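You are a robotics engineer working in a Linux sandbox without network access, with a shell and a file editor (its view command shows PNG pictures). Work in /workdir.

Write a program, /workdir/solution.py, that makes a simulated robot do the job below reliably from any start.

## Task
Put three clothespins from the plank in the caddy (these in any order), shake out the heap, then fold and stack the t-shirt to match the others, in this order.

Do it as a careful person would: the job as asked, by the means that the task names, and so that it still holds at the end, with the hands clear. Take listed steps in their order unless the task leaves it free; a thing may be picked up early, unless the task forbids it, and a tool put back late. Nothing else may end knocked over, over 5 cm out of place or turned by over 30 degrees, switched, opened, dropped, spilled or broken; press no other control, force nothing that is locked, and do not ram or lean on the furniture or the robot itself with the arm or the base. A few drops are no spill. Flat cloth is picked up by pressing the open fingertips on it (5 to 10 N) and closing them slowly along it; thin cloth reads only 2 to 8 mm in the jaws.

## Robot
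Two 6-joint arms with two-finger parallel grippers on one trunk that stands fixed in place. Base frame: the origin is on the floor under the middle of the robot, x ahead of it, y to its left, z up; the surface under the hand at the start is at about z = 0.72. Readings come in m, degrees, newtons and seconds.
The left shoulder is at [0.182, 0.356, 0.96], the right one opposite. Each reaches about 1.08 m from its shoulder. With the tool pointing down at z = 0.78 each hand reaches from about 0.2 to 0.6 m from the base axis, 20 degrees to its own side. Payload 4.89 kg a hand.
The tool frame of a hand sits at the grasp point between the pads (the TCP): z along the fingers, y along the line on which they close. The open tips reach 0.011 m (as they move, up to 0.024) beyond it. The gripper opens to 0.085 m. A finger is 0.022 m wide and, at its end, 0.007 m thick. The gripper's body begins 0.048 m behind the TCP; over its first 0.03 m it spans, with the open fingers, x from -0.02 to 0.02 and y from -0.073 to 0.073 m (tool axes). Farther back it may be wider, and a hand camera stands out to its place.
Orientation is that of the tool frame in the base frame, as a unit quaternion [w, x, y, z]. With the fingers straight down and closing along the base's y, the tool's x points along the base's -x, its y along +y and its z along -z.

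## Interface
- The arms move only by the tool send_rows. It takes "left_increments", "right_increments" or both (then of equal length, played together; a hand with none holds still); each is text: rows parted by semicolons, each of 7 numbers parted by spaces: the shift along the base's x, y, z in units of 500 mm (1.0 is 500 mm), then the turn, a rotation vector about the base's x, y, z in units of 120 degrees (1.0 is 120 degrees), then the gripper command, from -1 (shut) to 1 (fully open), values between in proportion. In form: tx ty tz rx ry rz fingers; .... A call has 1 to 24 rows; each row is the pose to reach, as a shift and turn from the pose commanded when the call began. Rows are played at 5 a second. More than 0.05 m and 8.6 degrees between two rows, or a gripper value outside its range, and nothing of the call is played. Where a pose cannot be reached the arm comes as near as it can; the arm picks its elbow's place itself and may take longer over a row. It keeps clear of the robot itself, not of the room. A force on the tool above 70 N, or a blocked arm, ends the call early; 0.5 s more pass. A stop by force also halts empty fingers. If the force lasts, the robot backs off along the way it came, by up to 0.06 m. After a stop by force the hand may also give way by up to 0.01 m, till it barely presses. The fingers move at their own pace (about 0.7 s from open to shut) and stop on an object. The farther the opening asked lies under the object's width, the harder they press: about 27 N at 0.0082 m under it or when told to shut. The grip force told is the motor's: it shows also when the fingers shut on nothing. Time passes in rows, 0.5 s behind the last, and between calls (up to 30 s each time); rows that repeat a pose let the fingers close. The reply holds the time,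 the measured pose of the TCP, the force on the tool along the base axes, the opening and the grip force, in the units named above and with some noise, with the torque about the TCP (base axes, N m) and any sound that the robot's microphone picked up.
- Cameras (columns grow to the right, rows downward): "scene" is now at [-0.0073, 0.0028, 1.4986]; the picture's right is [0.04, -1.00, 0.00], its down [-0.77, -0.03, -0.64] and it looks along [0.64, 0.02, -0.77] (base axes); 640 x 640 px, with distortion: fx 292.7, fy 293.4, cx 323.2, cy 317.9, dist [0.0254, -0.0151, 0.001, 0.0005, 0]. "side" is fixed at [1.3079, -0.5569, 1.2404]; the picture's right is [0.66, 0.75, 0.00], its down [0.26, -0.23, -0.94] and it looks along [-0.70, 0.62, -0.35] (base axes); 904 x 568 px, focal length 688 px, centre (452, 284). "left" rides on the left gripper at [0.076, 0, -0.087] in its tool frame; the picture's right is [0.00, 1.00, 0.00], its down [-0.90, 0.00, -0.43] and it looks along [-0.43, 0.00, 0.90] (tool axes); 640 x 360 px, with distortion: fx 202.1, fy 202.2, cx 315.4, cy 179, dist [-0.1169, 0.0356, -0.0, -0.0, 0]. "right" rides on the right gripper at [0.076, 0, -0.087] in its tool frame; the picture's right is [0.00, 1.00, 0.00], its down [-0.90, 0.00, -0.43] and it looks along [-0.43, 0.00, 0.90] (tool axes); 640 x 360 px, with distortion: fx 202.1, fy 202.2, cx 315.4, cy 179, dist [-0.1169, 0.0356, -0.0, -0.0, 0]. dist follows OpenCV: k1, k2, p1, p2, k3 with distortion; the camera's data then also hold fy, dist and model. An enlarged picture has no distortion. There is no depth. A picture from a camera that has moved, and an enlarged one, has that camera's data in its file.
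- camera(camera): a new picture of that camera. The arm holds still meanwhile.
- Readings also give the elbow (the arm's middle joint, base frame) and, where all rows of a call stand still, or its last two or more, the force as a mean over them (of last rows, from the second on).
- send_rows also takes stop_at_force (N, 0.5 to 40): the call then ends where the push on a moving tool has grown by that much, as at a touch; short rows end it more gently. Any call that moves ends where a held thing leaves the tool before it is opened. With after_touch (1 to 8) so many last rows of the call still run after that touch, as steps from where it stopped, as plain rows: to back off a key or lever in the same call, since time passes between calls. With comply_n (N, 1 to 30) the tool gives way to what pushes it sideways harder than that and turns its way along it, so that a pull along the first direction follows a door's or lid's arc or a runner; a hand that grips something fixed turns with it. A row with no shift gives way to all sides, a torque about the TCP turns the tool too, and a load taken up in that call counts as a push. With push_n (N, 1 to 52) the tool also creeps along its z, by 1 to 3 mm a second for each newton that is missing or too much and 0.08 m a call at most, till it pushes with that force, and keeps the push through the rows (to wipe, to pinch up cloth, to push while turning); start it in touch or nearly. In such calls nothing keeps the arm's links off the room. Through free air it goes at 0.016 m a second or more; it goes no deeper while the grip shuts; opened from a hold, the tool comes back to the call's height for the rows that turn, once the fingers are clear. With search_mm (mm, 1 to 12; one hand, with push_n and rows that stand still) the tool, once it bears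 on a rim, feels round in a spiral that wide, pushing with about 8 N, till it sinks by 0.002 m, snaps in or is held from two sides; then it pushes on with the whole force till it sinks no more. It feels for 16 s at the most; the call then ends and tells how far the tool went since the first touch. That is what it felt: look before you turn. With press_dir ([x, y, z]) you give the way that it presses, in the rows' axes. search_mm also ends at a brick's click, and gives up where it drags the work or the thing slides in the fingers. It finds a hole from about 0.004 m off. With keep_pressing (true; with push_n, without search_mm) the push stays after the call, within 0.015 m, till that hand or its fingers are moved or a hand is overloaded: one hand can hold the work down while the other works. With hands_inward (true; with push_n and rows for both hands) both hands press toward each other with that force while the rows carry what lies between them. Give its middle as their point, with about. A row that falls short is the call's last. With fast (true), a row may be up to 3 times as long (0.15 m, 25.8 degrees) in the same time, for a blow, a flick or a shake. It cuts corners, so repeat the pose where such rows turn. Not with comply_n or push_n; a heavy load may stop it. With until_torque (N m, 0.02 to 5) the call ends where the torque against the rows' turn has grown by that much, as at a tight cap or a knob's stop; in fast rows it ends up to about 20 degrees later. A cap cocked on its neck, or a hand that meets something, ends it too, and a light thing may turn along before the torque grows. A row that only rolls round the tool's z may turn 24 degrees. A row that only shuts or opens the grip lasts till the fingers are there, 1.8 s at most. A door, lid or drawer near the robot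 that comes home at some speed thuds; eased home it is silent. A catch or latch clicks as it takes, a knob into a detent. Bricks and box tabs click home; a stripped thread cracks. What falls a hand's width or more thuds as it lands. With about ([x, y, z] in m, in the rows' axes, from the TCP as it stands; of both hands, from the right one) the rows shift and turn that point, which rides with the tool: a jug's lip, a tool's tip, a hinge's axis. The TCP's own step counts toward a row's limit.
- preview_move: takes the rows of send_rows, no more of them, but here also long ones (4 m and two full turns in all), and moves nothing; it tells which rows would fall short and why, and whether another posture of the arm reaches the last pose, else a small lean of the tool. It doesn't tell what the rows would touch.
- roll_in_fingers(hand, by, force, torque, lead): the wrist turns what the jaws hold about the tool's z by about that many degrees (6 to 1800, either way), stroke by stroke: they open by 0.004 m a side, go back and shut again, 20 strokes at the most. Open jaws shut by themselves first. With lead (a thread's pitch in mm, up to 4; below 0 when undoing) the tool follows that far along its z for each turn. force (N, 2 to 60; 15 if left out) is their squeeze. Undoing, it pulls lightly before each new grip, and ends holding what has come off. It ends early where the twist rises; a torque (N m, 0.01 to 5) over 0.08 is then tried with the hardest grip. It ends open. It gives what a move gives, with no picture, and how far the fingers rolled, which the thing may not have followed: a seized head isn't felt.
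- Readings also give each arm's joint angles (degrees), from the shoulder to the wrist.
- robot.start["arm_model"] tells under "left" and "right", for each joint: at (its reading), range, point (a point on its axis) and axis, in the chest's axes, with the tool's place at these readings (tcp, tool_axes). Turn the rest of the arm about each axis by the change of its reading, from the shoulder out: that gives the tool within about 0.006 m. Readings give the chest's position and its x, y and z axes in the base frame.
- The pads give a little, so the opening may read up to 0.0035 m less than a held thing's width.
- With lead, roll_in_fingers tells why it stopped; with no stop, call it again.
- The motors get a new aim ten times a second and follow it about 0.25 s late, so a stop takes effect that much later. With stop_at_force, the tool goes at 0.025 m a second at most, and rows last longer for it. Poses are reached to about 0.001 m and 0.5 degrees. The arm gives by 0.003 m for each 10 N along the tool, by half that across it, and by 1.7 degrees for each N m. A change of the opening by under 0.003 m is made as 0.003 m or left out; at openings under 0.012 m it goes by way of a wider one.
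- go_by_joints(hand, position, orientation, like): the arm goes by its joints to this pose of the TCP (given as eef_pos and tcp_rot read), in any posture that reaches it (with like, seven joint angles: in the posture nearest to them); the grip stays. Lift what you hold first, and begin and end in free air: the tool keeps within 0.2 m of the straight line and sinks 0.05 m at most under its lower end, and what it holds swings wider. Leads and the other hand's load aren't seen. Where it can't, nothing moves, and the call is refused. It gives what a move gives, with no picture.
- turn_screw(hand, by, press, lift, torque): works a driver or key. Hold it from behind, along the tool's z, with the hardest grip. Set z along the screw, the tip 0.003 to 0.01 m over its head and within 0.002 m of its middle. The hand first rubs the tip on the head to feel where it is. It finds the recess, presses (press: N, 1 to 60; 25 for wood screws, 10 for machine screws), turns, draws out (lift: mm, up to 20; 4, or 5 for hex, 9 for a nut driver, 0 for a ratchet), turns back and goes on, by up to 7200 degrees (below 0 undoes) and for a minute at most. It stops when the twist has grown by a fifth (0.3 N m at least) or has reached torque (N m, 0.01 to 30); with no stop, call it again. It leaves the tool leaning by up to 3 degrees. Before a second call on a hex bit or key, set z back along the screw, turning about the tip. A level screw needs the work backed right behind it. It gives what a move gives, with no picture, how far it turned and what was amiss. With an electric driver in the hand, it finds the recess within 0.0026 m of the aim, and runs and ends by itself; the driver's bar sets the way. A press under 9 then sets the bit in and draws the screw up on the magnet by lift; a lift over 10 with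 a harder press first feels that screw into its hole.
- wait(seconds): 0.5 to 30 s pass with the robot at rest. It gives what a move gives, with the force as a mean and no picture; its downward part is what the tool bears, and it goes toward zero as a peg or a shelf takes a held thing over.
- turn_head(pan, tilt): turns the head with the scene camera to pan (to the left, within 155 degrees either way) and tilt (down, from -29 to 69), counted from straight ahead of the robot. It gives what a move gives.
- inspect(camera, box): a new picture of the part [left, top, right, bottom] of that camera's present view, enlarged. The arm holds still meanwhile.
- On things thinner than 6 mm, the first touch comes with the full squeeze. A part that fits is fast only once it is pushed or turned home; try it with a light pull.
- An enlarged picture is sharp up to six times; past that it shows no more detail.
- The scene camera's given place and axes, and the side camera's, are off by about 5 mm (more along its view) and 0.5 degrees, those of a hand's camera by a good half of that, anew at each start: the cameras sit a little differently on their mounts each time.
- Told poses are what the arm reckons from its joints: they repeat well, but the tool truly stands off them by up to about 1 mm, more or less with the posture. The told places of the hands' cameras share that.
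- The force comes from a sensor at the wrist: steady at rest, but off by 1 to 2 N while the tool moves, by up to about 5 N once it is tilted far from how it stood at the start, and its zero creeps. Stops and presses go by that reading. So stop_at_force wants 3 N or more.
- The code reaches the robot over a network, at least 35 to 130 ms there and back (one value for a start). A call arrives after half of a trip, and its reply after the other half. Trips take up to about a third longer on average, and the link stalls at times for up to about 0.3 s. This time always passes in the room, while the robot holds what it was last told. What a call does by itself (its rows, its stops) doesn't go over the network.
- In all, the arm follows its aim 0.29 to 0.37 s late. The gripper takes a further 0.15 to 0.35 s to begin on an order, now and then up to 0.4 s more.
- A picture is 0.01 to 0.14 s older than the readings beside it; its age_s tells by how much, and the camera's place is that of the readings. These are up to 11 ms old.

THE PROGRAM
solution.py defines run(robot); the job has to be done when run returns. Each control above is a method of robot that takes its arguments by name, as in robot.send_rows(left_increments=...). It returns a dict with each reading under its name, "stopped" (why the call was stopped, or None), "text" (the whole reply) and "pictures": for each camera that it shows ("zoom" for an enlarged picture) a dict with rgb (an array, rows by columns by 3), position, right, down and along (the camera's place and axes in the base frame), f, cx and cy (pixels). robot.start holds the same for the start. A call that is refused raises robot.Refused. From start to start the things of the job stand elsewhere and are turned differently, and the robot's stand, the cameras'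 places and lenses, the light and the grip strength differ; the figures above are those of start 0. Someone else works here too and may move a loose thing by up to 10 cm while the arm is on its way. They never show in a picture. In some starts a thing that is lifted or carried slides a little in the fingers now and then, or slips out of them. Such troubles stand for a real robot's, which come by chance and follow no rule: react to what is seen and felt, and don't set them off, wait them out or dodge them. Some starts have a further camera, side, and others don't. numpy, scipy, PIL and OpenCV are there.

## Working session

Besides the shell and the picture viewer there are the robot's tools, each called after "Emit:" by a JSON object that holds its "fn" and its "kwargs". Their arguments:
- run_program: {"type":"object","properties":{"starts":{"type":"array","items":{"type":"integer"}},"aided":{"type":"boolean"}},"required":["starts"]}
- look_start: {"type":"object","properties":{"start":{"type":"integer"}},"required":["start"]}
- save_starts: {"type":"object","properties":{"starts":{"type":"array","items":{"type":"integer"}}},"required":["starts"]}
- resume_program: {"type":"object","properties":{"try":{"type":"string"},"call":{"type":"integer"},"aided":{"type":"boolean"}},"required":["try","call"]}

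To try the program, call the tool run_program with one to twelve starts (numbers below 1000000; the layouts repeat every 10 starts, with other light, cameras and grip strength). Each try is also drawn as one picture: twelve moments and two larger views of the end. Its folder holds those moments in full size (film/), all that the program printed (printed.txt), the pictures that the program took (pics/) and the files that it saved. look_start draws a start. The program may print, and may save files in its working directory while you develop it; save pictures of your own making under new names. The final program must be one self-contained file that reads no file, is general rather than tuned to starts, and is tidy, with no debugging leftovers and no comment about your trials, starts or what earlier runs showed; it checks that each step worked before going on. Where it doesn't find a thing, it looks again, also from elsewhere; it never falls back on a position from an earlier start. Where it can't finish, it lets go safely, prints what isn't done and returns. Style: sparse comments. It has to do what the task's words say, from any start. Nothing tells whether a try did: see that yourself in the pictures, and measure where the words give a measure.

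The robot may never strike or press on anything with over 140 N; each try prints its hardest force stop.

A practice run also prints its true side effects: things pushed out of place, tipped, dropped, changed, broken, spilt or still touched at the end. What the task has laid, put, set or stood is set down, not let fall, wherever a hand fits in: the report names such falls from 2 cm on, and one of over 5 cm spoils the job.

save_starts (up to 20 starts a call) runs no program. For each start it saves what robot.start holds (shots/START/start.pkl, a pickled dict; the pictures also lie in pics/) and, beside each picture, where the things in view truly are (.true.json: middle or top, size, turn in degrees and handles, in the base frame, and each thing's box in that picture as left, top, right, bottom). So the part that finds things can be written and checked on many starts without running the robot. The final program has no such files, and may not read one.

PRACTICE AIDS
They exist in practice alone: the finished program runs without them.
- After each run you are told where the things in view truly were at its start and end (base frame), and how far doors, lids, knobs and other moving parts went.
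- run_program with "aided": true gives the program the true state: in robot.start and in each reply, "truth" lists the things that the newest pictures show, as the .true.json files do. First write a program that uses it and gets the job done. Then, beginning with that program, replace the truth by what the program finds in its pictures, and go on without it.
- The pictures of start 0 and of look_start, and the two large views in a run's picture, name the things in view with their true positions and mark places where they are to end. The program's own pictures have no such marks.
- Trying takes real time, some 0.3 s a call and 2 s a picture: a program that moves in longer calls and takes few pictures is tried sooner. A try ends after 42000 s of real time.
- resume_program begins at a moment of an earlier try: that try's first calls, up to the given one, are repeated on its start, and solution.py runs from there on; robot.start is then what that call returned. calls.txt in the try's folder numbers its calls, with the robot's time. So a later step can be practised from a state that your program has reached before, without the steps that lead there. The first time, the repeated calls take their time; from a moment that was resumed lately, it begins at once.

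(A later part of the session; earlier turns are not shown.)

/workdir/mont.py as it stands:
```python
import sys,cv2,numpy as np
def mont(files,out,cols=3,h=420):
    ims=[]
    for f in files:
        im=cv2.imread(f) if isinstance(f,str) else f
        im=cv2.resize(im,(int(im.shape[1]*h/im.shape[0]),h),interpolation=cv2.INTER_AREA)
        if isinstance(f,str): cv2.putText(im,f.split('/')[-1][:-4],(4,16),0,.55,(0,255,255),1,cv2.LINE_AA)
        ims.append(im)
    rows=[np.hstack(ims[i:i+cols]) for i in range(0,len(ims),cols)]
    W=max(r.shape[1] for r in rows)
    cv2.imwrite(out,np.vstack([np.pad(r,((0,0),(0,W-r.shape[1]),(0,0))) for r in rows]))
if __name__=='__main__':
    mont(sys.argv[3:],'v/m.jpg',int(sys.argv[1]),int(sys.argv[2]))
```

```bash
cd /workdir && cat old/src1/e_fold.py old/src1/z_exp10.py; cat old/src1/a_rig.py | sed -n 60,200p
```

```text
NECK = 0.158
class Fold(Shirt):
    def see(self, hands, z=TABLE_Z + 0.004):
        mask, ink = False, 0.0
        for hand in hands:
            colours = self.grid.warp(self.rig.picture(hand), z)
            seen = cloth_mask(colours) & self.free
            mask, ink = mask | seen, np.maximum(ink, ink_of(colours, seen, self.grid.cell))
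        parts = blobs(mask, 400)
        if not parts:
            raise Trouble('the shirt is not in sight')
        self.points = self.grid.xy[parts[0]]
        self.chest, self.ink = find_print(ink * parts[0], self.grid, self.points.mean(0))
        return self.points

    def lay_across(self, width, way):
        rig = self.rig
        across = toward(90 - self.side * way * 13)
        ahead = -way * left_of(across)
        corner = np.array([self.near + (0.57 if way > 0 else 0.17), self.middle - self.side * 0.31])
        last = corner + self.side * width / 2 * across
        yaws = {h: rig.nearest_yaw(h, heading(across), last) for h in HANDS}
        first = last - 0.64 * ahead
        rig.move(self.pair(first, across, width, 1.36, yaws, pace=CARRY), self.pair(first, across, width, 1.3),
                 self.pair(last - 0.46 * ahead, across, width, 1.19, pace=0.06),
                 self.pair(last, across, width, TABLE_Z + 0.03, pace=0.06))
        self.overview(np.array([self.near + 0.37, self.middle]), toward(0), *self.let_go(HANDS))

    def ridge(self, spots, closing, jaw, depth=0.002, pitch=None):
        rig, poses = self.rig, {}
        for hand, xy in spots.items():
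            poses[hand], cost = grip_pose(hand, xy, TABLE_Z - depth, np.array([closing[hand]]), np.zeros(1), *([(pitch[hand],)] if pitch else []))
        def leg(up, gap, **options):
            return {h: to(p[:2], p[2] + up, p[3], p[4:6], gap) for h, p in poses.items()} | options
        rig.move(leg(0.09, jaw), leg(0.045, jaw), leg(0.018, jaw), leg(0.006, jaw), leg(0, jaw, rows=2),
                 leg(0, 0.65 * jaw), leg(0, 0.3 * jaw), leg(0.001, 0.01), leg(0.001, 0), leg(0.001, 0))
        return all(rig.holds(hand) for hand in spots)

    def take_fold_line(self, way, jaw=0.045):
        f = self.chest
        s = np.sign(left_of(f.along)[0] * way)
        local = f.local(self.points)
        line = local[np.abs(local[:, 1] - s * 0.143) < 0.012, 0]
        ends = sorted([f.at(line.min() + 0.018, s * 0.143), f.at(line.max() - 0.016, s * 0.143)], key=lambda p: -p[1])
        across = unit(ends[0] - ends[1])
        log('ends', ends)
        return self.ridge(dict(zip(HANDS, ends)), {h: heading(across) - 90 - 90 * k for h, k in SIDE.items()}, jaw)

    def drape(self, way, h0=0.305, x=0.53, more=0.04):
        rig = self.rig
        across, ahead = np.array([0.0, 1.0]), np.array([way, 0.0])
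        width = self.span()
        yaws = {h: -90 * k for h, k in SIDE.items()}
        centre = np.array([x, self.middle - self.side * 0.0])
        def at(u, z, **options):
            return self.pair(centre + u * ahead, across, width, TABLE_Z + z, yaws, **options)
        rig.move({h: to(z=TABLE_Z + 0.06) for h in HANDS} | {'pace': 0.03}, at(0.16, 0.66, pace=CARRY),
                 *self.shake(lambda z: at(0.16, z), 0.66, 0.06))
        width += more
        rig.move(at(0.16, 0.66, rows=2), at(0.16, 0.66))
        self.peek('hang')
        rig.move(at(0.16, 0.56), at(-0.08, h0 + 0.03, pace=LAY), at(-0.17, h0, pace=0.035), at(-0.14, h0 - 0.005))
        self.peek('turn')
        last = at(0.135, 0.022, pace=0.035)
        for h in HANDS:
            last[h][4:6] = -45 * ahead
        rig.move(last, {h: to() for h in HANDS})
        self.peek('laid')
        self.overview(centre, toward(0), *self.withdraw(), z=TABLE_Z + 0.01)

    def withdraw(self, gap=0.025):
        rig = self.rig
        back = {h: rig.pose[h][:3] - 0.05 * finger_axis(rig.sent[h][4:6]) for h in HANDS}
        return [{h: to(gap=gap) for h in HANDS}, {h: to(back[h][:2], back[h][2]) for h in HANDS} | {'pace': 0.025},
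                {h: to(z=back[h][2] + 0.06) for h in HANDS}]

    def take_cross_line(self, jaw=0.05):
        f = self.chest
        local = f.local(self.points)
        ahead = local[np.abs(local[:, 1]) < 0.1, 0].min() + 0.365
        sides = outline(local, ahead)
        log('sides', sides, [outline(local, a) for a in (-0.08, 0.05, 0.3, 0.4)])
        spots = {'left': f.at(ahead, sides[1] - 0.018), 'right': f.at(ahead, sides[0] + 0.018)}
        return self.ridge(spots, {h: heading(f.along) - 90 for h in HANDS}, jaw, pitch={'left': 17, 'right': -10})

    def put(self, pile, top, more=0.01):
        rig = self.rig
        width, across = self.span() + more, left_of(pile.along)
        yaws = {h: heading(pile.along) - 90 for h in HANDS}
        def at(u, z, **options):
            leg = self.pair(pile.at(u), across, width, top + z, yaws, **options)
            for h, s in SIDE.items():
                leg[h][4:6] = -s * 14 * across
            return leg
        rig.move({h: to(z=TABLE_Z + 0.06) for h in HANDS} | {'pace': 0.03}, {h: to(z=TABLE_Z + 0.42) for h in HANDS} | {'pace': LAY})
        rig.move(at(-0.186, 0.42, pace=LAY, rows=8), at(-0.186, 0.42, rows=2))
        self.peek('turned')
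        last = at(0.17, 0.025, pace=0.035)
        for h in HANDS:
            last[h][4:6] -= 45 * pile.along
        rig.move(at(-0.186, 0.36, pace=0.035), last, {h: to() for h in HANDS})
        self.overview(pile.centre, toward(0), *self.withdraw(0.035), z=top + 0.015, height=0.33)
class Fold2(Fold):
    def take_fold_line(self, way, jaw=0.06):
        f = self.chest
        s = np.sign(left_of(f.along)[0] * way)
        local = f.local(self.points)
        top = local[np.abs(local[:, 1] - s * 0.131) < 0.012, 0].min(); hem = local[np.abs(local[:, 1] - s * 0.146) < 0.012, 0].max()
        ends = [f.at(hem - 0.016, s * 0.146), f.at(top + 0.018, s * 0.131)]
        across = unit(ends[0] - ends[1])
        log('ends', ends)
        return self.ridge(dict(zip(HANDS, ends)), {h: heading(across) - 90 - 90 * k for h, k in SIDE.items()}, jaw)

    def drape(self, way, x=0.53, more=0.06):
        rig = self.rig
        across, ahead = np.array([0.0, 1.0]), np.array([way, 0.0])
        width = self.span(); half={'left':0.146,'right':0.131}
        yaws = {h: -90 * k for h, k in SIDE.items()}
        centre = np.array([x, self.middle])
        def at(u, z, ku=0, kz=0, **options):
            return {h: to(centre + (u+ku*half[h]) * ahead + s*width/2*across, TABLE_Z + z+kz*half[h], yaws[h], (0,0)) for h,s in SIDE.items()} | options
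        rig.move({h: to(z=TABLE_Z + 0.06) for h in HANDS} | {'pace': 0.03}, at(0.16, 0.66, pace=CARRY),
                 *self.shake(lambda z: at(0.16, z), 0.66, 0.06))
        width += more
        last = at(-0.008, 0.022, 1, pace=0.035)
        for h in HANDS:
            last[h][4:6] = -25 * ahead
        rig.move(at(0.16, 0.66, rows=2), at(0.16, 0.66), at(0.16, 0.56), at(0.063, 0.05, -1, 2, pace=LAY), at(-0.027, 0.02, -1, 2, pace=0.035), at(0.003, 0.015, -1, 2),
                 last, {h: to() for h in HANDS})
        self.overview(centre, toward(0), *self.withdraw(), z=TABLE_Z + 0.01)

    def take_cross_line(self, jaw=0.065):
        f = self.chest
        local = f.local(self.points)
        ahead = local[np.abs(local[:, 1]) < 0.1, 0].min() + 0.372
        sides = outline(local, ahead)
        log('sides', sides, [outline(local, a) for a in (-0.08, 0.05, 0.3, 0.4)])
        spots = {'left': f.at(ahead, sides.mean() + 0.08), 'right': f.at(ahead, sides.mean() - 0.08)}
        return self.ridge(spots, {h: heading(f.along) - 90 for h in HANDS}, jaw, pitch={'left': 20, 'right': -28})

    def put(self, pile, top, more=0.012):
        rig = self.rig
        width, across = self.span() + more, left_of(pile.along)
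        yaws = {h: heading(pile.along) - 90 for h in HANDS}
        def at(u, z, **options):
            leg = self.pair(pile.at(u), across, width, top + z, yaws, **options)
            leg['left'][4:6] = -20 * across; leg['right'][4:6] = 48 * across
            return leg
        rig.move({h: to(z=TABLE_Z + 0.06) for h in HANDS} | {'pace': 0.03}, {h: to(z=TABLE_Z + 0.42) for h in HANDS} | {'pace': LAY},
                 at(-0.186, 0.42, pace=LAY, rows=8), at(-0.186, 0.42, rows=2))
        self.peek('turned')
        last = at(0.17, 0.025, pace=0.035)
        for h in HANDS:
            last[h][4:6] -= 20 * pile.along
        rig.move(at(-0.186, 0.36, pace=0.035), last, {h: to() for h in HANDS})
        self.overview(pile.centre, toward(0), *self.withdraw(0.035), z=top + 0.015, height=0.33)

def run(robot):
    k=8; robot=Timed(robot); rig=Rig(robot); scene=Known(k); S=Fold2(rig,scene)
    debug_see(Fold); trace(Fold2,'lay_across','ridge','drape','put')
    def zone(tag,z=1.4): snap(rig,tag,[[x,y,zz] for x in (S.near+.03,.9) for y in (S.middle-.36,S.middle+.36) for zz in (TABLE_Z,z)])
    def peek(tag):
        z=max(rig.pose['left'][2],.8)
        zone(tag,z)
        snap(rig,tag+'_s',[[x,y,zz] for x in (S.near+.03,.8) for y in (S.middle-.33,S.middle+.33) for zz in (TABLE_Z,z)],'side')
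    S.peek=peek
    try:
        S.lay_across(S.span(),1)
        S.take_fold_line(1)
        S.drape(1)
        for i in range(3): rig.move({h:to() for h in HANDS}|{'rows':5})
        S.take_cross_line()
        S.put(Box((.6,0),(1,0),.372,.286),TABLE_Z); rig.pose['left'][2]=.8; peek('done')
    except Trouble as e:
        log('TROUBLE',e); print(e); zone('trouble')
    print(robot.t)

def tcp(pose):
    return pose[:3] - TIP * finger_axis(pose[4:6])


def arm_plane(hand, xy):
    offset = xy - AXIS[hand]
    return toward(heading(offset) + SIDE[hand] * np.degrees(np.arcsin(0.134 / np.maximum(norm(offset), 0.135))))


def stretch(hand, tip, tilt):
    """Distance from shoulder to wrist; the arm spans 0.13 to 0.817 m."""
    axis = finger_axis(tilt)
    centre = tip - (0.242 + TIP) * axis
    ahead = arm_plane(hand, centre[..., :2])
    across = np.concatenate([left_of(ahead), 0 * ahead[..., :1]], -1)
    wrist = centre - 0.1 * unit(np.cross(axis, across))
    out = ((wrist[..., :2] - AXIS[hand]) * ahead).sum(-1)
    return np.hypot(out, wrist[..., 2] - SHOULDER_Z) * np.sign(out + 0.05)


def strain(span):
    return 1500 * np.maximum(span - 0.79, 0) + 20000 * np.maximum(span - 0.811, 0) + 6000 * np.maximum(0.17 - span, 0)


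def within_reach(hand, poses):
    """Tilts each pose outward or inward as far as the arm needs to get there."""
    extra = np.arange(-45.0, 140)
    tilts = poses[:, None, 4:6] + extra[:, None] * arm_plane(hand, poses[:, None, :2])
    best = (np.abs(extra) + strain(stretch(hand, poses[:, None, :3], tilts))).argmin(1)
    poses = poses.copy()
    poses[:, 4:6] = tilts[np.arange(len(poses)), best]
    return poses


def grip_pose(hand, xy, z, yaws, penalties, pitches=(0, 10, 20, 27, 34, -10, -20, -27, -34, -42)):
    """The best of the given yaws, pitched only so that both fingertips stay level; with its cost."""
    yaw, pitch = (a.ravel() for a in np.meshgrid(yaws, pitches, indexing='ij'))
    tilt = toward(yaw) * pitch[:, None]
    tip = np.stack([0 * yaw + xy[0], 0 * yaw + xy[1], z + 0.011 * np.abs(np.sin(np.radians(pitch)))], -1)
    twist = np.abs(yaw - heading(xy - AXIS[hand]))
    cost = np.repeat(penalties, len(pitches)) + np.abs(pitch) + strain(stretch(hand, tip, tilt))
    cost += 10 * np.maximum(twist - 140, 0)
    best = cost.argmin()
    return to(xy, tip[best, 2], yaw[best], tilt[best]), cost[best]


class Rig:
    """Both arms, moved along straight legs between poses."""

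    def __init__(self, robot):
        self.robot = robot
        self.read = robot.start
        self.sent = {hand: self.measured(hand) for hand in HANDS}
        self.pose = {hand: pose.copy() for hand, pose in self.sent.items()}

    def measured(self, hand):
        w, x, y, z = self.read[hand + '_tcp_rot']
        turn = Rotation.from_quat([x, y, z, w])
        axis = turn.apply([0, 0, 1.0])
        tip = np.array(self.read[hand + '_eef_pos']) + TIP * axis
        tilt = unit(axis[:2]) * np.degrees(np.arccos(np.clip(-axis[2], -1, 1)))
        yaw = (Rotation.from_rotvec([tilt[1], -tilt[0], 0], degrees=True).inv() * turn * DOWN).as_rotvec(degrees=True)[2]
        radial = heading(tip[:2] - AXIS[hand])
        gap = 0 if self.read[hand + '_gripper_force'] > 1.5 else self.gap(hand)
        return to(tip[:2], tip[2], radial + wrap(yaw - radial), tilt, gap)

    def gap(self, hand):
        return self.read[hand + '_finger_gap']

    def force(self, hand):
        return np.array(self.read[hand + '_force'], float)

    def holds(self, hand):
        return self.pose[hand][6] == 0 and self.gap(hand) > 0.0012

    def picture(self, camera):
        return self.robot.camera(camera=camera)['pictures'][camera]

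    def rows(self, legs):
        """Each leg gives poses by hand, and may give its 'pace' (m a row) or its least number of 'rows'."""
        now, last, rows = dict(self.pose), dict(self.sent), []
        for leg in legs:
            aim = {h: np.where(np.isnan(leg[h]), now[h], leg[h]) if h in leg else now[h] for h in HANDS}
            count = leg.get('rows', 1)
            for h in HANDS:
                change = aim[h] - now[h]
                count = max(count, norm(change[:3]) / leg.get('pace', TRAVEL), (abs(change[3]) + norm(change[4:6])) / 22)
            share = np.linspace(0, 1, int(np.ceil(count - 1e-6)) + 1)[1:, None]
            path = {h: within_reach(h, now[h] + share * (aim[h] - now[h])) if h in leg
                    else np.tile(last[h], (len(share), 1)) for h in HANDS}
            for i in range(len(share)):
                parts = int(np.ceil(max(max((rotation(path[h][i]) * rotation(last[h]).inv()).magnitude() / 0.41,
                                            norm(tcp(path[h][i]) - tcp(last[h])) / 0.14, 1) for h in HANDS)))
                for part in range(1, parts + 1):
                    between = {h: last[h] + part / parts * (path[h][i] - last[h]) for h in HANDS}
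                    rows.append({h: np.append(between[h][:6], aim[h][6]) for h in HANDS})
                last = rows[-1]
            now = aim
        return rows, now

    def move(self, *legs, touch=None):
        """Plays the legs. With touch (N) it may end at a contact, and tells whether it did."""
        hands = [h for h in HANDS if any(h in leg for leg in legs)]
        rows, self.pose = self.rows(legs)
        options = {'stop_at_force': touch} if touch else {'fast': True}
        for first in range(0, len(rows), 24):
            batch = rows[first:first + 24]
            text = {h + '_increments': '; '.join(self.row_text(self.sent[h], row[h]) for row in batch) for h in hands}
            self.read = self.robot.send_rows(**text, **options)
            self.sent = dict(batch[-1])
            stopped = self.read['stopped']
            for h in hands:
                found = np.append(self.measured(h)[:6], self.sent[h][6])
                if stopped or norm(found[:3] - self.sent[h][:3]) > 0.02:
                    self.sent[h] = found
                if stopped:
                    self.pose[h] = found.copy()
            if stopped:
                if touch and 'left the tool' not in stopped:
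                    return True
                raise Trouble(stopped)
        return False

    @staticmethod
    def row_text(start, pose):
        turn = (rotation(pose) * rotation(start).inv()).as_rotvec(degrees=True)
        values = [*(tcp(pose) - tcp(start)) / 0.5, *turn / 120, np.clip(2 * pose[6] / OPEN - 1, -1, 1)]
        return ' '.join('%.5f' % value for value in values)

    def nearest_yaw(self, hand, yaw, xy):
        """Of a yaw and its opposite, the one that is quicker to turn to and that the wrist allows at xy."""
        options = wrap(yaw, 180) + np.array([-180, 0, 180])
        twist = np.abs(options - heading(xy - AXIS[hand]))
        return options[(np.abs(options - self.pose[hand][3]) + 20 * np.maximum(twist - 115, 0)).argmin()]
```

```bash
cd /workdir && sed -n 105,145p old/src1/d_shirt.py; ls runs/014_start8 runs/014_start8/pics runs/011_start8 runs/006_start0; cat runs/014_start8/log.txt | cut -c1-220 | head -80
```

```text
        def leg(up, share, gap, **options):
            return {h: to(p[:2] + share * ways[h], p[2] + up, p[3], p[4:6], gap) for h, p in poses.items()} | options

        # The hand follows the closing, so that the finger on the cloth stands still and the shirt stays put.
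        rig.move(leg(0.09, 0, jaw), leg(0.045, 0, jaw), leg(0.018, 0, jaw), leg(0.006, 0, jaw), leg(0, 0, jaw, rows=2),
                 leg(0, 0.35, 0.65 * jaw), leg(0, 0.7, 0.3 * jaw), leg(0.001, 1, 0.01), leg(0.001, 1, 0), leg(0.001, 1, 0))
        return all(rig.holds(hand) for hand in edges)

    def let_go(self, hands, gap=0.05, up=0.08):
        """The legs that open these hands and lift them off."""
        return [{h: to(gap=gap) for h in hands}, {h: to(z=self.rig.pose[h][2] + up) for h in hands} | {'pace': 0.04}]

    def take(self, find, thickest=0.02, **options):
        """Pinches where find() says, with a new look and a firmer press after a miss."""
        for attempt in range(3):
            edges = find()
            looked = {hand: self.rig.pose[hand].copy() for hand in edges}
            if self.pinch(edges, depth=0.002 + 0.0012 * attempt, **options):
                if attempt or all(self.rig.gap(hand) < thickest for hand in edges):
                    return
            self.rig.move(*self.let_go(edges), looked)
        raise Trouble('the fingers get no hold of the cloth')

    def pair(self, centre, across, width, z, yaws=None, **options):
        """Both hands on a line that runs from the right one to the left one."""
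        return {hand: to(centre + s * width / 2 * across, z, yaws and yaws[hand], (0, 0)) for hand, s in SIDE.items()} | options

    def span(self):
        return norm(self.rig.pose['left'][:3] - self.rig.pose['right'][:3])

    def tauten(self, centre, across, z, width, most):
        """Draws the hands apart until the cloth between them is just taut; gives that width."""
        def tension():
            return (self.rig.force('right') - self.rig.force('left'))[:2] @ across / 2

        slack, step = tension(), 0.05
        while width < most:
            width, step = width + step, 0.03
            self.rig.move(self.pair(centre, across, width, z, rows=2))
            pull = tension() - slack
            if pull > 1.2:
runs/006_start0:
calls.txt
d01_see.jpg
d02_see.jpg
d03_taut.jpg
d04_see.jpg
d05_taut.jpg
d06_see.jpg
d07_side.jpg
d08_see.jpg
d09_flat.jpg
d10_see.jpg
d11_flat.jpg
d12_see.jpg
d13_see.jpg
d14_strip.jpg
d15_see.jpg
d16_folded.jpg
d17_carry.jpg
d18_laid.jpg
d19_done.jpg
d99_top.jpg
film
film.png
log.txt
pics
printed.txt
solution.py

runs/011_start8:
calls.txt
d01_see.jpg
d02_hang.jpg
d03_hang_s.jpg
d04_turn_s.jpg
d05_see.jpg
d06_strip_s.jpg
d07_turned.jpg
d08_turned_s.jpg
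d09_see.jpg
d10_done.jpg
d11_done_s.jpg
film
film.png
log.txt
pics
printed.txt
solution.py

runs/014_start8:
calls.txt
d01_see.jpg
d02_see.jpg
d03_turned.jpg
d04_turned_s.jpg
d05_see.jpg
d06_done.jpg
d07_done_s.jpg
film
film.png
log.txt
pics
printed.txt
solution.py

runs/014_start8/pics:
037_left.json
037_left.png
038_right.json
038_right.png
047_left.json
047_left.png
048_right.json
048_right.png
056_scene.json
056_scene.png
057_zoom.json
057_zoom.png
058_side.json
058_side.png
059_zoom.json
059_zoom.png
063_left.json
063_left.png
064_right.json
064_right.png
065_scene.json
065_scene.png
066_zoom.json
066_zoom.png
067_side.json
067_side.png
068_zoom.json
068_zoom.png
> lay_across 0.496831339054093 1 
  [1 send w203 t61.5+6.3] rows 22 l [0.88  0.278 0.774] F[ 0.2 -0.9  0.3] g0.0035/36 r [ 0.987 -0.207  0.774] F[-0.3  1.3  0.5] g0.0032/7
  [2 send w44 t67.8+3.9] rows 7 l [0.681 0.159 1.164] F[0.3 0.  0.3] g0.0851/0 r [ 0.68  -0.222  1.163] F[ 0.2 -0.2  0.7] g0.0851/0
  [3 came w2 t71.7+0.0] 
  [4 came w2 t71.7+0.0] 
see 1 ('left', 'right') area 0.310 ink 0.68594
   truth {'centre': [0.672, -0.044, 0.724], 'corners': [[0.442, -0.283, 0.722], [1.013, -0.22, 0.73], [0.897, 0.303, 0.731], [0.497, 0.294, 0.722]], 'top_z': 0.752, 'own_corners': [[0.904, 0.294, 0.728], [0.521, 0.281, 0
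ends [array([0.805, 0.265]), array([ 0.795, -0.298])]
> ridge {'left': array([0.805, 0.265]), 'right': array([ 0.795, -0.298])} {'left': np.float64(-90.96473105613273), 'right': np.float64(89.03526894386727)} 0.06 
  [5 send w149 t71.7+6.8] rows 13 l [0.807 0.266 0.747] F[ 0.7 -0.7  7.6] g0.0035/36 r [ 0.797 -0.298  0.747] F[-0.8  0.1  8.6] g0.0048/22
< ridge True
> drape 1 
  [6 send w121 t78.5+4.0] rows 16 l [0.683 0.251 1.403] F[0.6 0.  0.4] g0.0035/36 r [ 0.683 -0.313  1.403] F[-0.2  0.9 -0.1] g0.0048/22
  [7 send w177 t82.5+6.6] rows 24 l [0.606 0.28  0.836] F[-0.1 -0.4 -0.3] g0.0035/36 r [ 0.598 -0.343  0.828] F[0.4 1.  0.3] g0.0048/22
  [8 send w52 t89.1+1.6] rows 4 l [0.678 0.28  0.763] F[-0.3 -0.2 -0.2] g0.0035/36 r [ 0.663 -0.344  0.763] F[-0.4  0.7  0.4] g0.0045/22
  [9 send w68 t90.7+3.5] rows 7 l [0.53  0.158 1.163] F[0.3 0.1 0.2] g0.0851/0 r [ 0.53  -0.222  1.164] F[-0.1 -0.1  0.6] g0.0851/0
  [10 came w3 t94.2+0.0] 
  [11 came w2 t94.2+0.0] 
see 2 ('left', 'right') area 0.182 ink 0.66719
   truth {'centre': [0.544, -0.06, 0.727], 'corners': [[0.417, -0.347, 0.733], [0.674, -0.352, 0.727], [0.686, 0.293, 0.727], [0.384, 0.295, 0.728]], 'top_z': 0.748, 'own_corners': [[0.585, 0.292, 0.722], [0.409, 0.301, 
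  [12 send w6 t94.2+2.1] rows 5 l [0.53  0.158 1.163] F[0.  0.2 0. ] g0.0851/0 r [ 0.53  -0.222  1.164] F[-0.3  0.   0.8] g0.0851/0
  [13 send w5 t96.3+1.8] rows 5 l [0.53  0.158 1.163] F[-0.2  0.1 -0.1] g0.0851/0 r [ 0.53  -0.222  1.164] F[-0.2  0.1  0.7] g0.0851/0
  [14 send w5 t98.1+1.9] rows 5 l [0.53  0.158 1.163] F[ 0.4  0.2 -0.1] g0.0851/0 r [ 0.53  -0.222  1.164] F[ 0.3 -0.2  0.6] g0.0851/0
sides [-0.125  0.147] [array([-0.137,  0.126]), array([-0.128,  0.137]), array([-0.126,  0.156]), array([-0.124,  0.166])]
> ridge {'left': array([ 0.459, -0.01 ]), 'right': array([ 0.618, -0.016])} {'left': np.float64(-2.471164697673771), 'right': np.float64(-2.471164697673771)} 0.065 {'pitch': {'left': 20, 'right': -28}}
  [15 send w327 t100.0+10.6] rows 16 l [ 0.451 -0.009  0.75 ] F[ 1.4  0.7 11.9] g0.0067/22 r [ 0.631 -0.017  0.75 ] F[-0.3 -1.7 12.8] g0.0064/20
< ridge True
> put 0.72 
  [16 send w175 t110.6+4.9] rows 20 l [0.415 0.095 1.162] F[ 0.  -0.3  0.2] g0.0064/22 r [ 0.414 -0.103  1.155] F[0.3 1.1 1.8] g0.0051/36
  [17 came w6 t115.5+0.0] 
  [18 insp w5 t115.5+0.0] 
snap 3 turned
   truth {'centre': [0.412, 0.003, 0.99], 'corners': [[0.422, -0.132, 1.117], [0.444, 0.134, 1.041], [0.398, 0.132, 1.094], [0.386, -0.12, 1.086]], 'top_z': 1.166, 'own_corners': [[0.441, -0.024, 0.844], [0.415, 0.113, 0
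  [19 came w6 t115.5+0.0] 
  [20 insp w5 t115.5+0.0] 
snap 4 turned_s
   truth {'centre': [0.411, 0.004, 0.991], 'corners': [[0.422, -0.132, 1.117], [0.441, 0.136, 1.054], [0.375, 0.116, 0.863], [0.392, -0.127, 1.109]], 'top_z': 1.166, 'own_corners': [[0.441, -0.022, 0.844], [0.409, 0.112,
  [21 send w144 t115.5+4.7] rows 17 l [0.778 0.094 0.766] F[-0.9 -0.2  0.7] g0.0064/22 r [ 0.777 -0.103  0.76 ] F[-1.2  1.2  3.6] g0.0048/36
  [22 send w77 t120.2+4.4] rows 15 l [0.601 0.191 1.073] F[-0.1 -0.5  0. ] g0.0851/0 r [ 0.6   -0.19   1.074] F[ 0.2 -0.3  0.3] g0.0851/0
  [23 came w2 t124.6+0.0] 
  [24 came w1 t124.6+0.0] 
see 5 ('left', 'right') area 0.101 ink 0.68859
   truth {'centre': [0.63, 0.0, 0.735], 'corners': [[0.461, -0.133, 0.729], [0.776, -0.139, 0.749], [0.788, 0.138, 0.724], [0.454, 0.118, 0.723]], 'top_z': 0.769, 'own_corners': [[0.501, -0.039, 0.731], [0.503, 0.129, 0.
  [25 came w2 t124.6+0.0] 
  [26 insp w2 t124.6+0.0] 
snap 6 done
   truth {'centre': [0.63, 0.0, 0.735], 'corners': [[0.461, -0.133, 0.729], [0.776, -0.139, 0.749], [0.788, 0.138, 0.724], [0.454, 0.118, 0.723]], 'top_z': 0.769, 'own_corners': [[0.501, -0.039, 0.731], [0.503, 0.129, 0.
  [27 came w2 t124.6+0.0] 
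  [28 insp w2 t124.6+0.0] 
snap 7 done_s
   truth {'centre': [0.63, 0.0, 0.735], 'corners': [[0.461, -0.133, 0.729], [0.776, -0.139, 0.749], [0.788, 0.138, 0.724], [0.454, 0.118, 0.723]], 'top_z': 0.769, 'own_corners': [[0.501, -0.039, 0.731], [0.503, 0.129, 0.
```

```bash
cd /workdir && python mont.py 4 300 runs/014_start8/d0[1-7]*.jpg runs/011_start8/d05_see.jpg runs/011_start8/d09_see.jpg runs/011_start8/d10_done.jpg runs/011_start8/d11_done_s.jpg; sed -n 145,150p old/src1/d_shirt.py
```

```text
            if pull > 1.2:
                return width - min(max(pull - 2.5, 0) / 150, 0.04)
        return width

    @staticmethod
    def shake(leg, z, stroke=0.08):
```

View /workdir/v/m.jpg

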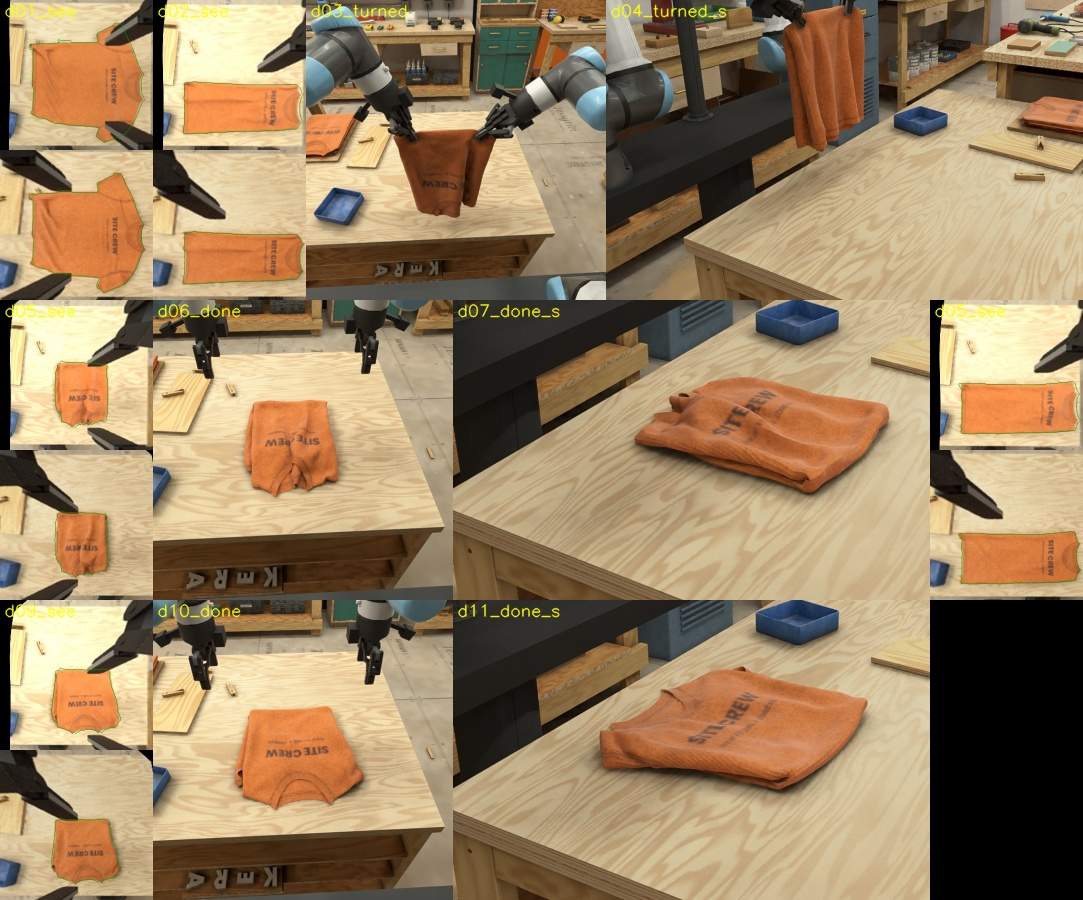

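View /workdir/start0/pics/000_scene.png

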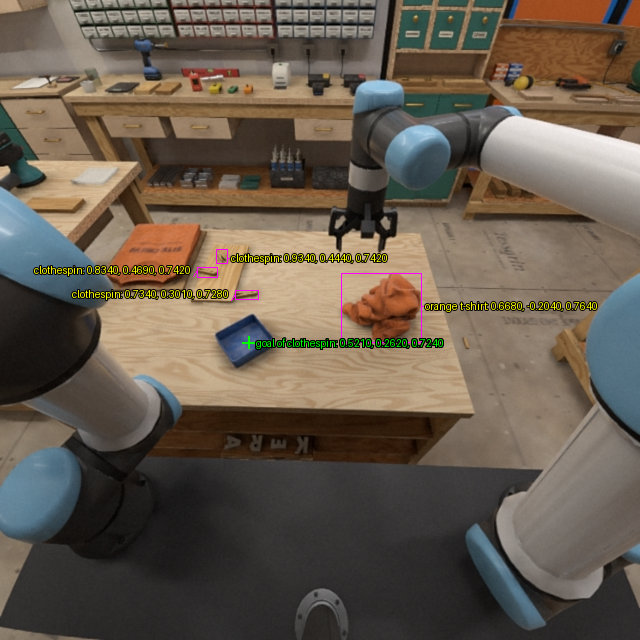

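```bash
cd /workdir && python - <<'E'
from mont import mont
import glob
f=[]
for k in (0,3,7,8,9):
    f+=sorted(glob.glob('runs/006_start%d/d0[1-7]*.jpg'%k))
mont(f,'v/m.jpg',7,230)
E
grep -v "came\|insp" runs/006_start8/log.txt | cut -c1-200 | head -60
```

```text
layout 8 spot {'centre': array([ 0.34 , -0.032]), 'along': array([1., 0.]), 'length': 0, 'width': 0.475}
  [1 turn w3 t0.0+1.4] 
  [2 send w6 t1.4+2.4] rows 3 l [0.451 0.626 1.124] F[ 0.2  0.2 -0.1] g0.0851/0
> hang_up 
  [3 send w3 t3.8+1.2] rows 2 r [ 0.7   -0.236  1.164] F[ 0.4  0.1 -0.4] g0.0851/0
see 1 ['right'] area 0.039 ink 0.00000
   truth {'centre': [0.693, -0.237, 0.764], 'corners': [[0.625, -0.308, 0.782], [0.778, -0.315, 0.723], [0.769, -0.095, 0.727], [0.616, -0.131, 0.722]], 'top_z': 0.864, 'own_corners': [[0.788, -0.236,
> pinch {'right': (array([ 0.765, -0.104]), array([-0.569, -0.822]))} {'depth': 0.002, 'jaw': 0.06, 'slack': 40}
  [5 send w276 t5.0+6.4] rows 13 r [ 0.737 -0.146  0.75 ] F[-1.2 -1.1 14.7] g0.0077/34
< pinch True
  [6 send w224 t11.4+4.8] rows 20 r [0.434 0.151 1.611] F[-0.4  1.5  1.7] g0.0070/32
  [7 send w157 t16.2+4.8] rows 14 l [0.542 0.119 0.994] F[-0.2 -0.1  0.2] g0.0851/0 r [ 0.876 -0.212  1.221] F[-0.1  0.7 -1.1] g0.0070/32
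see 2 ['left'] area 0.057 ink 0.00000
   truth {'centre': [0.817, -0.192, 0.885], 'corners': [[0.85, -0.274, 0.995], [0.965, -0.187, 0.972], [0.735, 0.029, 0.738], [0.642, -0.094, 0.729]], 'top_z': 1.228, 'own_corners': [[0.726, 0.026, 0.
> pinch {'left': (array([0.731, 0.023]), array([ 0.388, -0.922]))} {'depth': 0.002, 'slack': 45}
  [9 send w200 t21.0+5.6] rows 13 l [ 0.746 -0.011  0.748] F[ 0.5 -0.9 10.3] g0.0035/36
< pinch True
> open_diagonal 
  [10 send w168 t26.6+4.3] rows 13 l [0.749 0.21  1.383] F[ 1.  -0.3  0.1] g0.0035/36 r [ 0.751 -0.332  1.382] F[-0.2  0.9 -0.1] g0.0067/31
> tauten [ 0.76  -0.062] [0. 1.] 1.36 0.5419441731460334 0.76 
  [11 send w56 t30.9+1.5] rows 2 l [0.749 0.235 1.382] F[ 0.9 -1.3  0.3] g0.0035/36 r [ 0.751 -0.357  1.382] F[-0.4  1.5 -0.1] g0.0067/31
  [12 send w73 t32.4+2.1] rows 2 l [0.75  0.25  1.382] F[ 0.8 -1.2  0.2] g0.0035/36 r [ 0.751 -0.371  1.382] F[0.1 1.2 0. ] g0.0067/31
  [13 send w41 t34.5+1.2] rows 2 l [0.75  0.264 1.382] F[ 0.8 -1.8  0.2] g0.0035/36 r [ 0.751 -0.386  1.383] F[0.2 1.7 0.3] g0.0067/31
  [14 send w41 t35.7+1.2] rows 2 l [0.751 0.279 1.382] F[ 0.9 -3.1  0.1] g0.0035/36 r [ 0.751 -0.401  1.383] F[ 0.   3.3 -0.4] g0.0067/32
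< tauten 0.6812775064793668
snap 3 taut
   truth {'centre': [0.751, -0.11, 1.216], 'corners': [[0.723, -0.412, 1.353], [0.795, -0.405, 1.38], [0.782, 0.278, 1.369], [0.742, 0.279, 1.358]], 'top_z': 1.394, 'own_corners': [[0.754, 0.28, 1.364
  [17 send w196 t36.9+5.1] rows 20 l [0.39  0.269 0.884] F[-0.1 -1.9 -0.1] g0.0035/35 r [ 0.39  -0.392  0.785] F[0.8 1.4 0.4] g0.0067/31
  [18 send w118 t42.0+3.4] rows 8 r [0.788 0.01  1.025] F[0.2 0.5 0.4] g0.0848/0
see 4 ['right'] area 0.145 ink 0.00155
   truth {'centre': [0.48, -0.081, 0.736], 'corners': [[0.663, -0.276, 0.725], [0.785, 0.047, 0.722], [0.37, 0.269, 0.855], [0.364, -0.389, 0.732]], 'top_z': 0.879, 'own_corners': [[0.387, 0.27, 0.867
> pinch {'right': (array([0.782, 0.04 ]), array([-0.892, -0.452]))} {'depth': 0.002, 'slack': 45}
  [20 send w281 t45.4+8.1] rows 12 r [0.749 0.024 0.746] F[-0.8 -0.3  6.8] g0.0035/7
< pinch True
> lay_by_side 
  [21 send w128 t53.5+4.6] rows 14 l [0.604 0.142 1.424] F[ 0.1 -0.3  0.2] g0.0035/36 r [ 0.792 -0.228  1.42 ] F[-0.7  0.7  0.5] g0.0032/6
> tauten [ 0.71  -0.043] [-0.469  0.883] 1.4 0.4173755113400753 0.68 
  [22 send w49 t58.1+2.2] rows 2 l [0.594 0.165 1.424] F[ 0.7 -1.2  0. ] g0.0035/36 r [ 0.805 -0.251  1.419] F[-1.1  1.6  0.6] g0.0032/6
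  [23 send w28 t60.3+1.2] rows 2 l [0.587 0.177 1.424] F[ 1.2 -1.5  0.1] g0.0035/35 r [ 0.811 -0.263  1.419] F[-1.4  1.9  0.2] g0.0032/6
< tauten 0.4973755113400753
snap 5 taut
   truth {'centre': [0.714, -0.057, 1.113], 'corners': [[0.79, -0.293, 1.096], [0.859, -0.291, 0.952], [0.569, 0.215, 0.972], [0.506, 0.206, 0.993]], 'top_z': 1.418, 'own_corners': [[0.591, 0.179, 1.4
> front_shows [ 0.71  -0.043] [-0.469  0.883] 0.4973755113400753 1.4 
< front_shows True
  [27 send w131 t61.5+5.4] rows 21 l [0.372 0.059 0.774] F[ 1.2 -0.7  0.5] g0.0035/36 r [ 0.605 -0.38   0.774] F[0.1 0.8 0.9] g0.0032/6
  [28 send w53 t66.9+3.5] rows 8 l [0.755 0.151 1.165] F[-0.1  0.4  0.1] g0.0851/0 r [ 0.565 -0.179  1.164] F[0.3 0.4 0.1] g0.0851/0
see 6 ('left', 'right') area 0.262 ink 0.00000
   truth {'centre': [0.7, -0.06, 0.725], 'corners': [[0.589, -0.398, 0.73], [1.003, -0.205, 0.722], [0.693, 0.287, 0.734], [0.321, 0.035, 0.722]], 'top_z': 0.749, 'own_corners': [[0.329, 0.031, 0.728]
snap 7 side
   truth {'centre': [0.7, -0.06, 0.725], 'corners': [[0.589, -0.398, 0.73], [1.003, -0.205, 0.722], [0.693, 0.287, 0.734], [0.321, 0.035, 0.722]], 'top_z': 0.749, 'own_corners': [[0.329, 0.031, 0.728]
> lay_by_hem 
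> hem_corners 
< hem_corners [{'centre': array([0.52 , 0.187]), 'along': array([ 0.609, -0.793]), 'length': 0, 'width': 0.475}, {'left': (array([0.688, 0.278]), array([ 0.609, -0.793])), 'right': (array([0.342, 0.04
> hem_corners 
< hem_corners [{'centre': array([0.52 , 0.187]), 'along': array([ 0.609, -0.793]), 'length': 0, 'width': 0.475}, {'left': (array([0.688, 0.278]), array([ 0.609, -0.793])), 'right': (array([0.342, 0.04
> pinch {'left': (array([0.688, 0.278]), array([ 0.609, -0.793])), 'right': (array([0.342, 0.049]), array([ 0.609, -0.793]))} {'depth': 0.002, 'slack': 30, 'yaws': {'left': np.float64(-142.5), 'right'
  [33 send w112 t70.4+6.3] rows 14 l [0.711 0.25  0.747] F[ 0.  -1.4  6.3] g0.0038/36 r [0.365 0.021 0.748] F[ 1.8 -1.1 12.9] g0.0035/35
< pinch True
  [34 send w184 t76.7+4.9] rows 20 l [0.741 0.183 1.543] F[ 2.  -0.9  0.3] g0.0038/36 r [ 0.741 -0.245  1.544] F[-0.3  2.2  0.5] g0.0032/36
  [35 send w202 t81.6+5.6] rows 23 l [0.36  0.18  0.759] F[ 0.9 -0.5  0.6] g0.0035/36 r [ 0.36  -0.244  0.76 ] F[0.4 0.2 0.8] g0.0032/36
```

View /workdir/v/m.jpg

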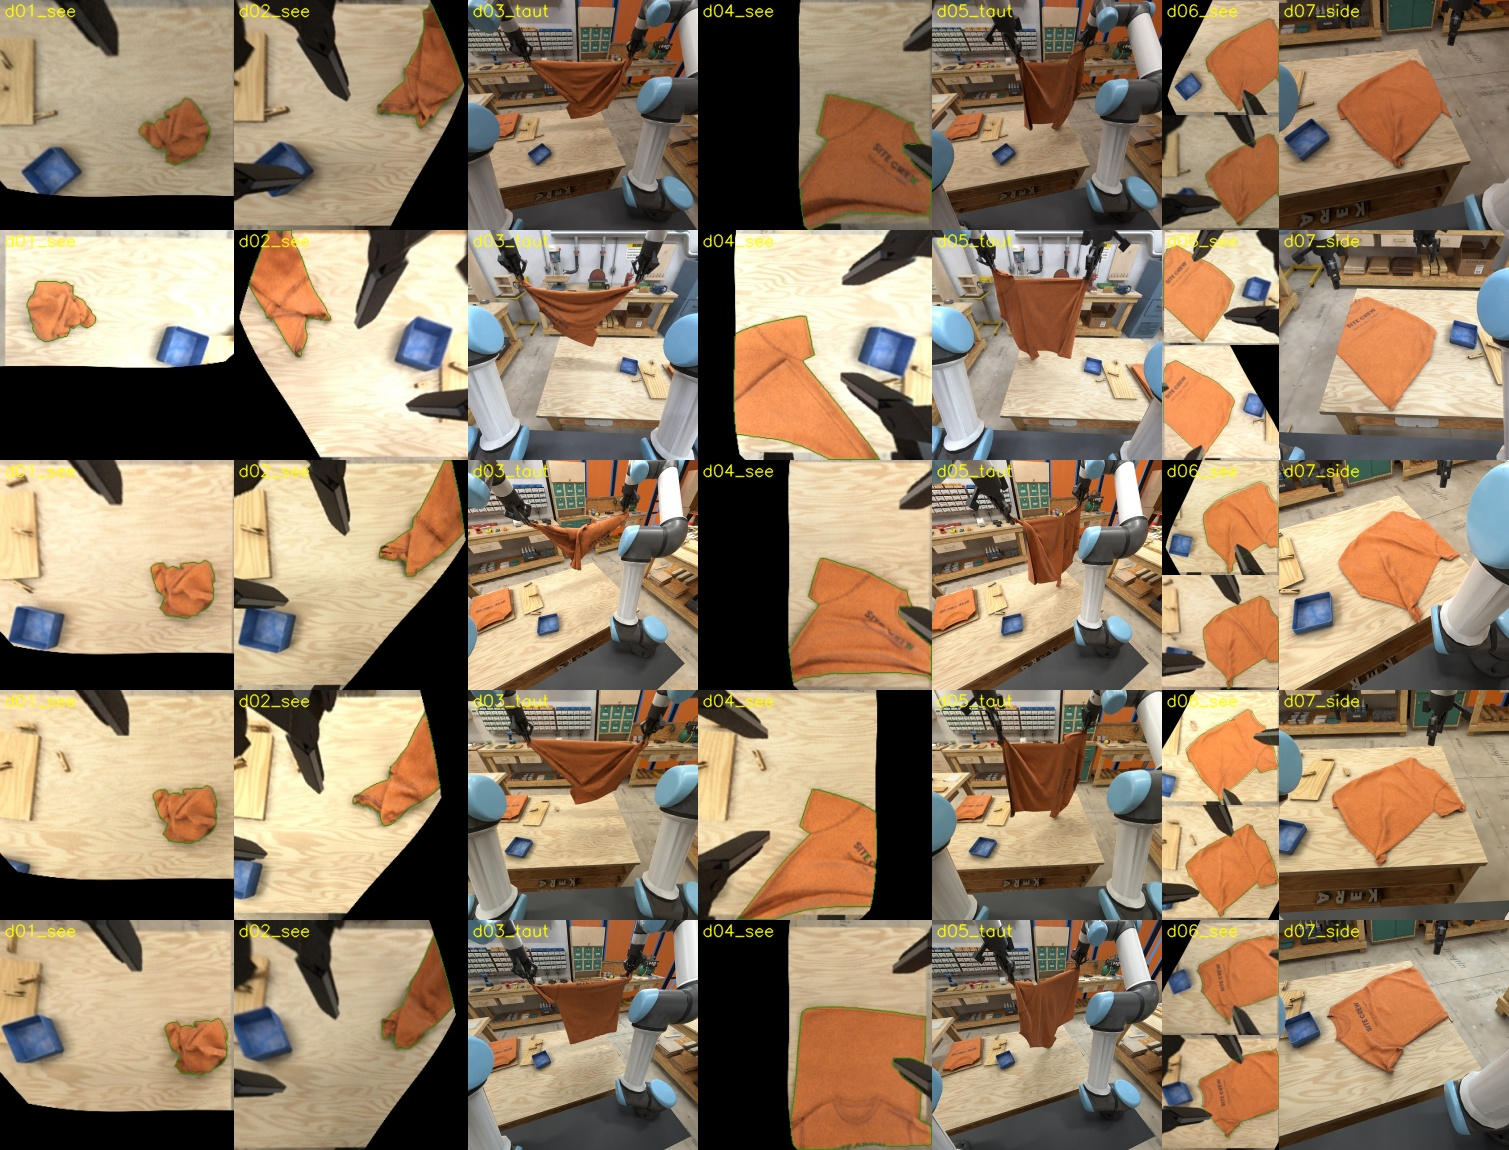

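```bash
cd /workdir && ls runs/010_start8; python mont.py 4 400 runs/010_start8/d0[5-9]*.jpg runs/010_start8/d1*.jpg runs/011_start8/d06_strip_s.jpg runs/011_start8/d07_turned.jpg runs/011_start8/d08_turned_s.jpg runs/011_start8/d10_done.jpg runs/011_start8/d11_done_s.jpg; grep -v "came\|insp" runs/011_start8/log.txt | cut -c1-260 | tail -22; diff runs/010_start8/solution.py runs/011_start8/solution.py; sed -n '/^class Fold2/,$p' runs/011_start8/solution.py | head -70
```

```text
calls.txt
d01_see.jpg
d02_hang.jpg
d03_hang_s.jpg
d04_turn_s.jpg
d05_see.jpg
d06_strip_s.jpg
d07_turned.jpg
d08_turned_s.jpg
d09_see.jpg
d10_done.jpg
d11_done_s.jpg
film
film.png
log.txt
pics
printed.txt
solution.py
   truth {'centre': [0.54, -0.064, 0.726], 'corners': [[0.411, -0.36, 0.731], [0.692, -0.349, 0.727], [0.67, 0.296, 0.727], [0.388, 0.292, 0.731]], 'top_z': 0.757, 'own_corners': [[0.582, 0.293, 0.722], [0.424, 0.296, 0.722], [0.606, -0.216, 0.721], [0.514, -0
snap 6 strip_s
   truth {'centre': [0.54, -0.064, 0.726], 'corners': [[0.411, -0.36, 0.731], [0.692, -0.349, 0.727], [0.67, 0.296, 0.727], [0.388, 0.292, 0.731]], 'top_z': 0.757, 'own_corners': [[0.582, 0.293, 0.722], [0.424, 0.296, 0.722], [0.606, -0.216, 0.721], [0.514, -0
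sides [-0.13   0.149] [array([-0.151,  0.132]), array([-0.136,  0.142]), array([-0.129,  0.154]), array([-0.131,  0.157])]
> ridge {'left': array([ 0.411, -0.019]), 'right': array([ 0.654, -0.025])} {'left': np.float64(-1.4690932275116495), 'right': np.float64(-1.4690932275116495)} 0.065 {'pitch': {'left': 17, 'right': -10}}
  [21 send w398 t97.2+11.4] rows 15 l [ 0.406 -0.018  0.749] F[ 1.7 -0.4  9.1] g0.0061/17 r [ 0.66  -0.024  0.75 ] F[ 1.5 -0.9 11.5] g0.0080/19
< ridge True
> put 0.72 {'more': 0.025}
  [22 send w119 t108.6+3.8] rows 10 l [ 0.405 -0.018  1.163] F[ 0.9 -0.2 -0.3] g0.0061/17 r [ 0.658 -0.025  1.164] F[ 0.   0.  -0.5] g0.0067/15
  [23 send w108 t112.4+2.9] rows 10 l [0.374 0.139 1.163] F[ 0.  -1.5  0. ] g0.0051/36 r [ 0.374 -0.139  1.163] F[0.4 1.8 0.5] g0.0064/13
snap 7 turned
   truth {'centre': [0.372, -0.012, 0.989], 'corners': [[0.412, -0.158, 0.86], [0.423, 0.142, 0.888], [0.345, 0.14, 0.849], [0.292, -0.15, 0.844]], 'top_z': 1.167, 'own_corners': [[0.376, -0.113, 0.832], [0.397, 0.145, 0.839], [0.388, 0.073, 0.894], [0.365, -0
snap 8 turned_s
   truth {'centre': [0.37, -0.011, 0.989], 'corners': [[0.413, -0.158, 0.86], [0.416, 0.142, 0.887], [0.327, 0.133, 0.846], [0.294, -0.148, 0.844]], 'top_z': 1.167, 'own_corners': [[0.377, -0.113, 0.832], [0.389, 0.145, 0.838], [0.382, 0.073, 0.893], [0.366, -
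  [28 send w158 t115.3+5.0] rows 17 l [0.746 0.14  0.762] F[-1.2 -0.4 -0.1] g0.0051/36 r [ 0.746 -0.139  0.762] F[-0.6  1.9  1.4] g0.0061/12
  [29 send w73 t120.3+4.4] rows 15 l [0.56  0.19  1.073] F[-0.2 -0.3  0.2] g0.0851/0 r [ 0.56  -0.19   1.074] F[0.  0.1 0.8] g0.0851/0
see 9 ('left', 'right') area 0.121 ink 0.76548
   truth {'centre': [0.587, -0.014, 0.732], 'corners': [[0.464, -0.214, 0.728], [0.752, -0.139, 0.748], [0.745, 0.146, 0.736], [0.426, 0.145, 0.725]], 'top_z': 0.76, 'own_corners': [[0.443, -0.128, 0.731], [0.458, 0.163, 0.723], [0.501, 0.072, 0.726], [0.456, 
snap 10 done
   truth {'centre': [0.587, -0.014, 0.732], 'corners': [[0.464, -0.214, 0.728], [0.752, -0.139, 0.748], [0.745, 0.146, 0.736], [0.426, 0.145, 0.725]], 'top_z': 0.76, 'own_corners': [[0.443, -0.128, 0.731], [0.458, 0.163, 0.723], [0.501, 0.072, 0.726], [0.456, 
snap 11 done_s
   truth {'centre': [0.587, -0.014, 0.732], 'corners': [[0.464, -0.214, 0.728], [0.752, -0.139, 0.748], [0.745, 0.146, 0.736], [0.426, 0.145, 0.725]], 'top_z': 0.76, 'own_corners': [[0.443, -0.128, 0.731], [0.458, 0.163, 0.723], [0.501, 0.072, 0.726], [0.456, 
```

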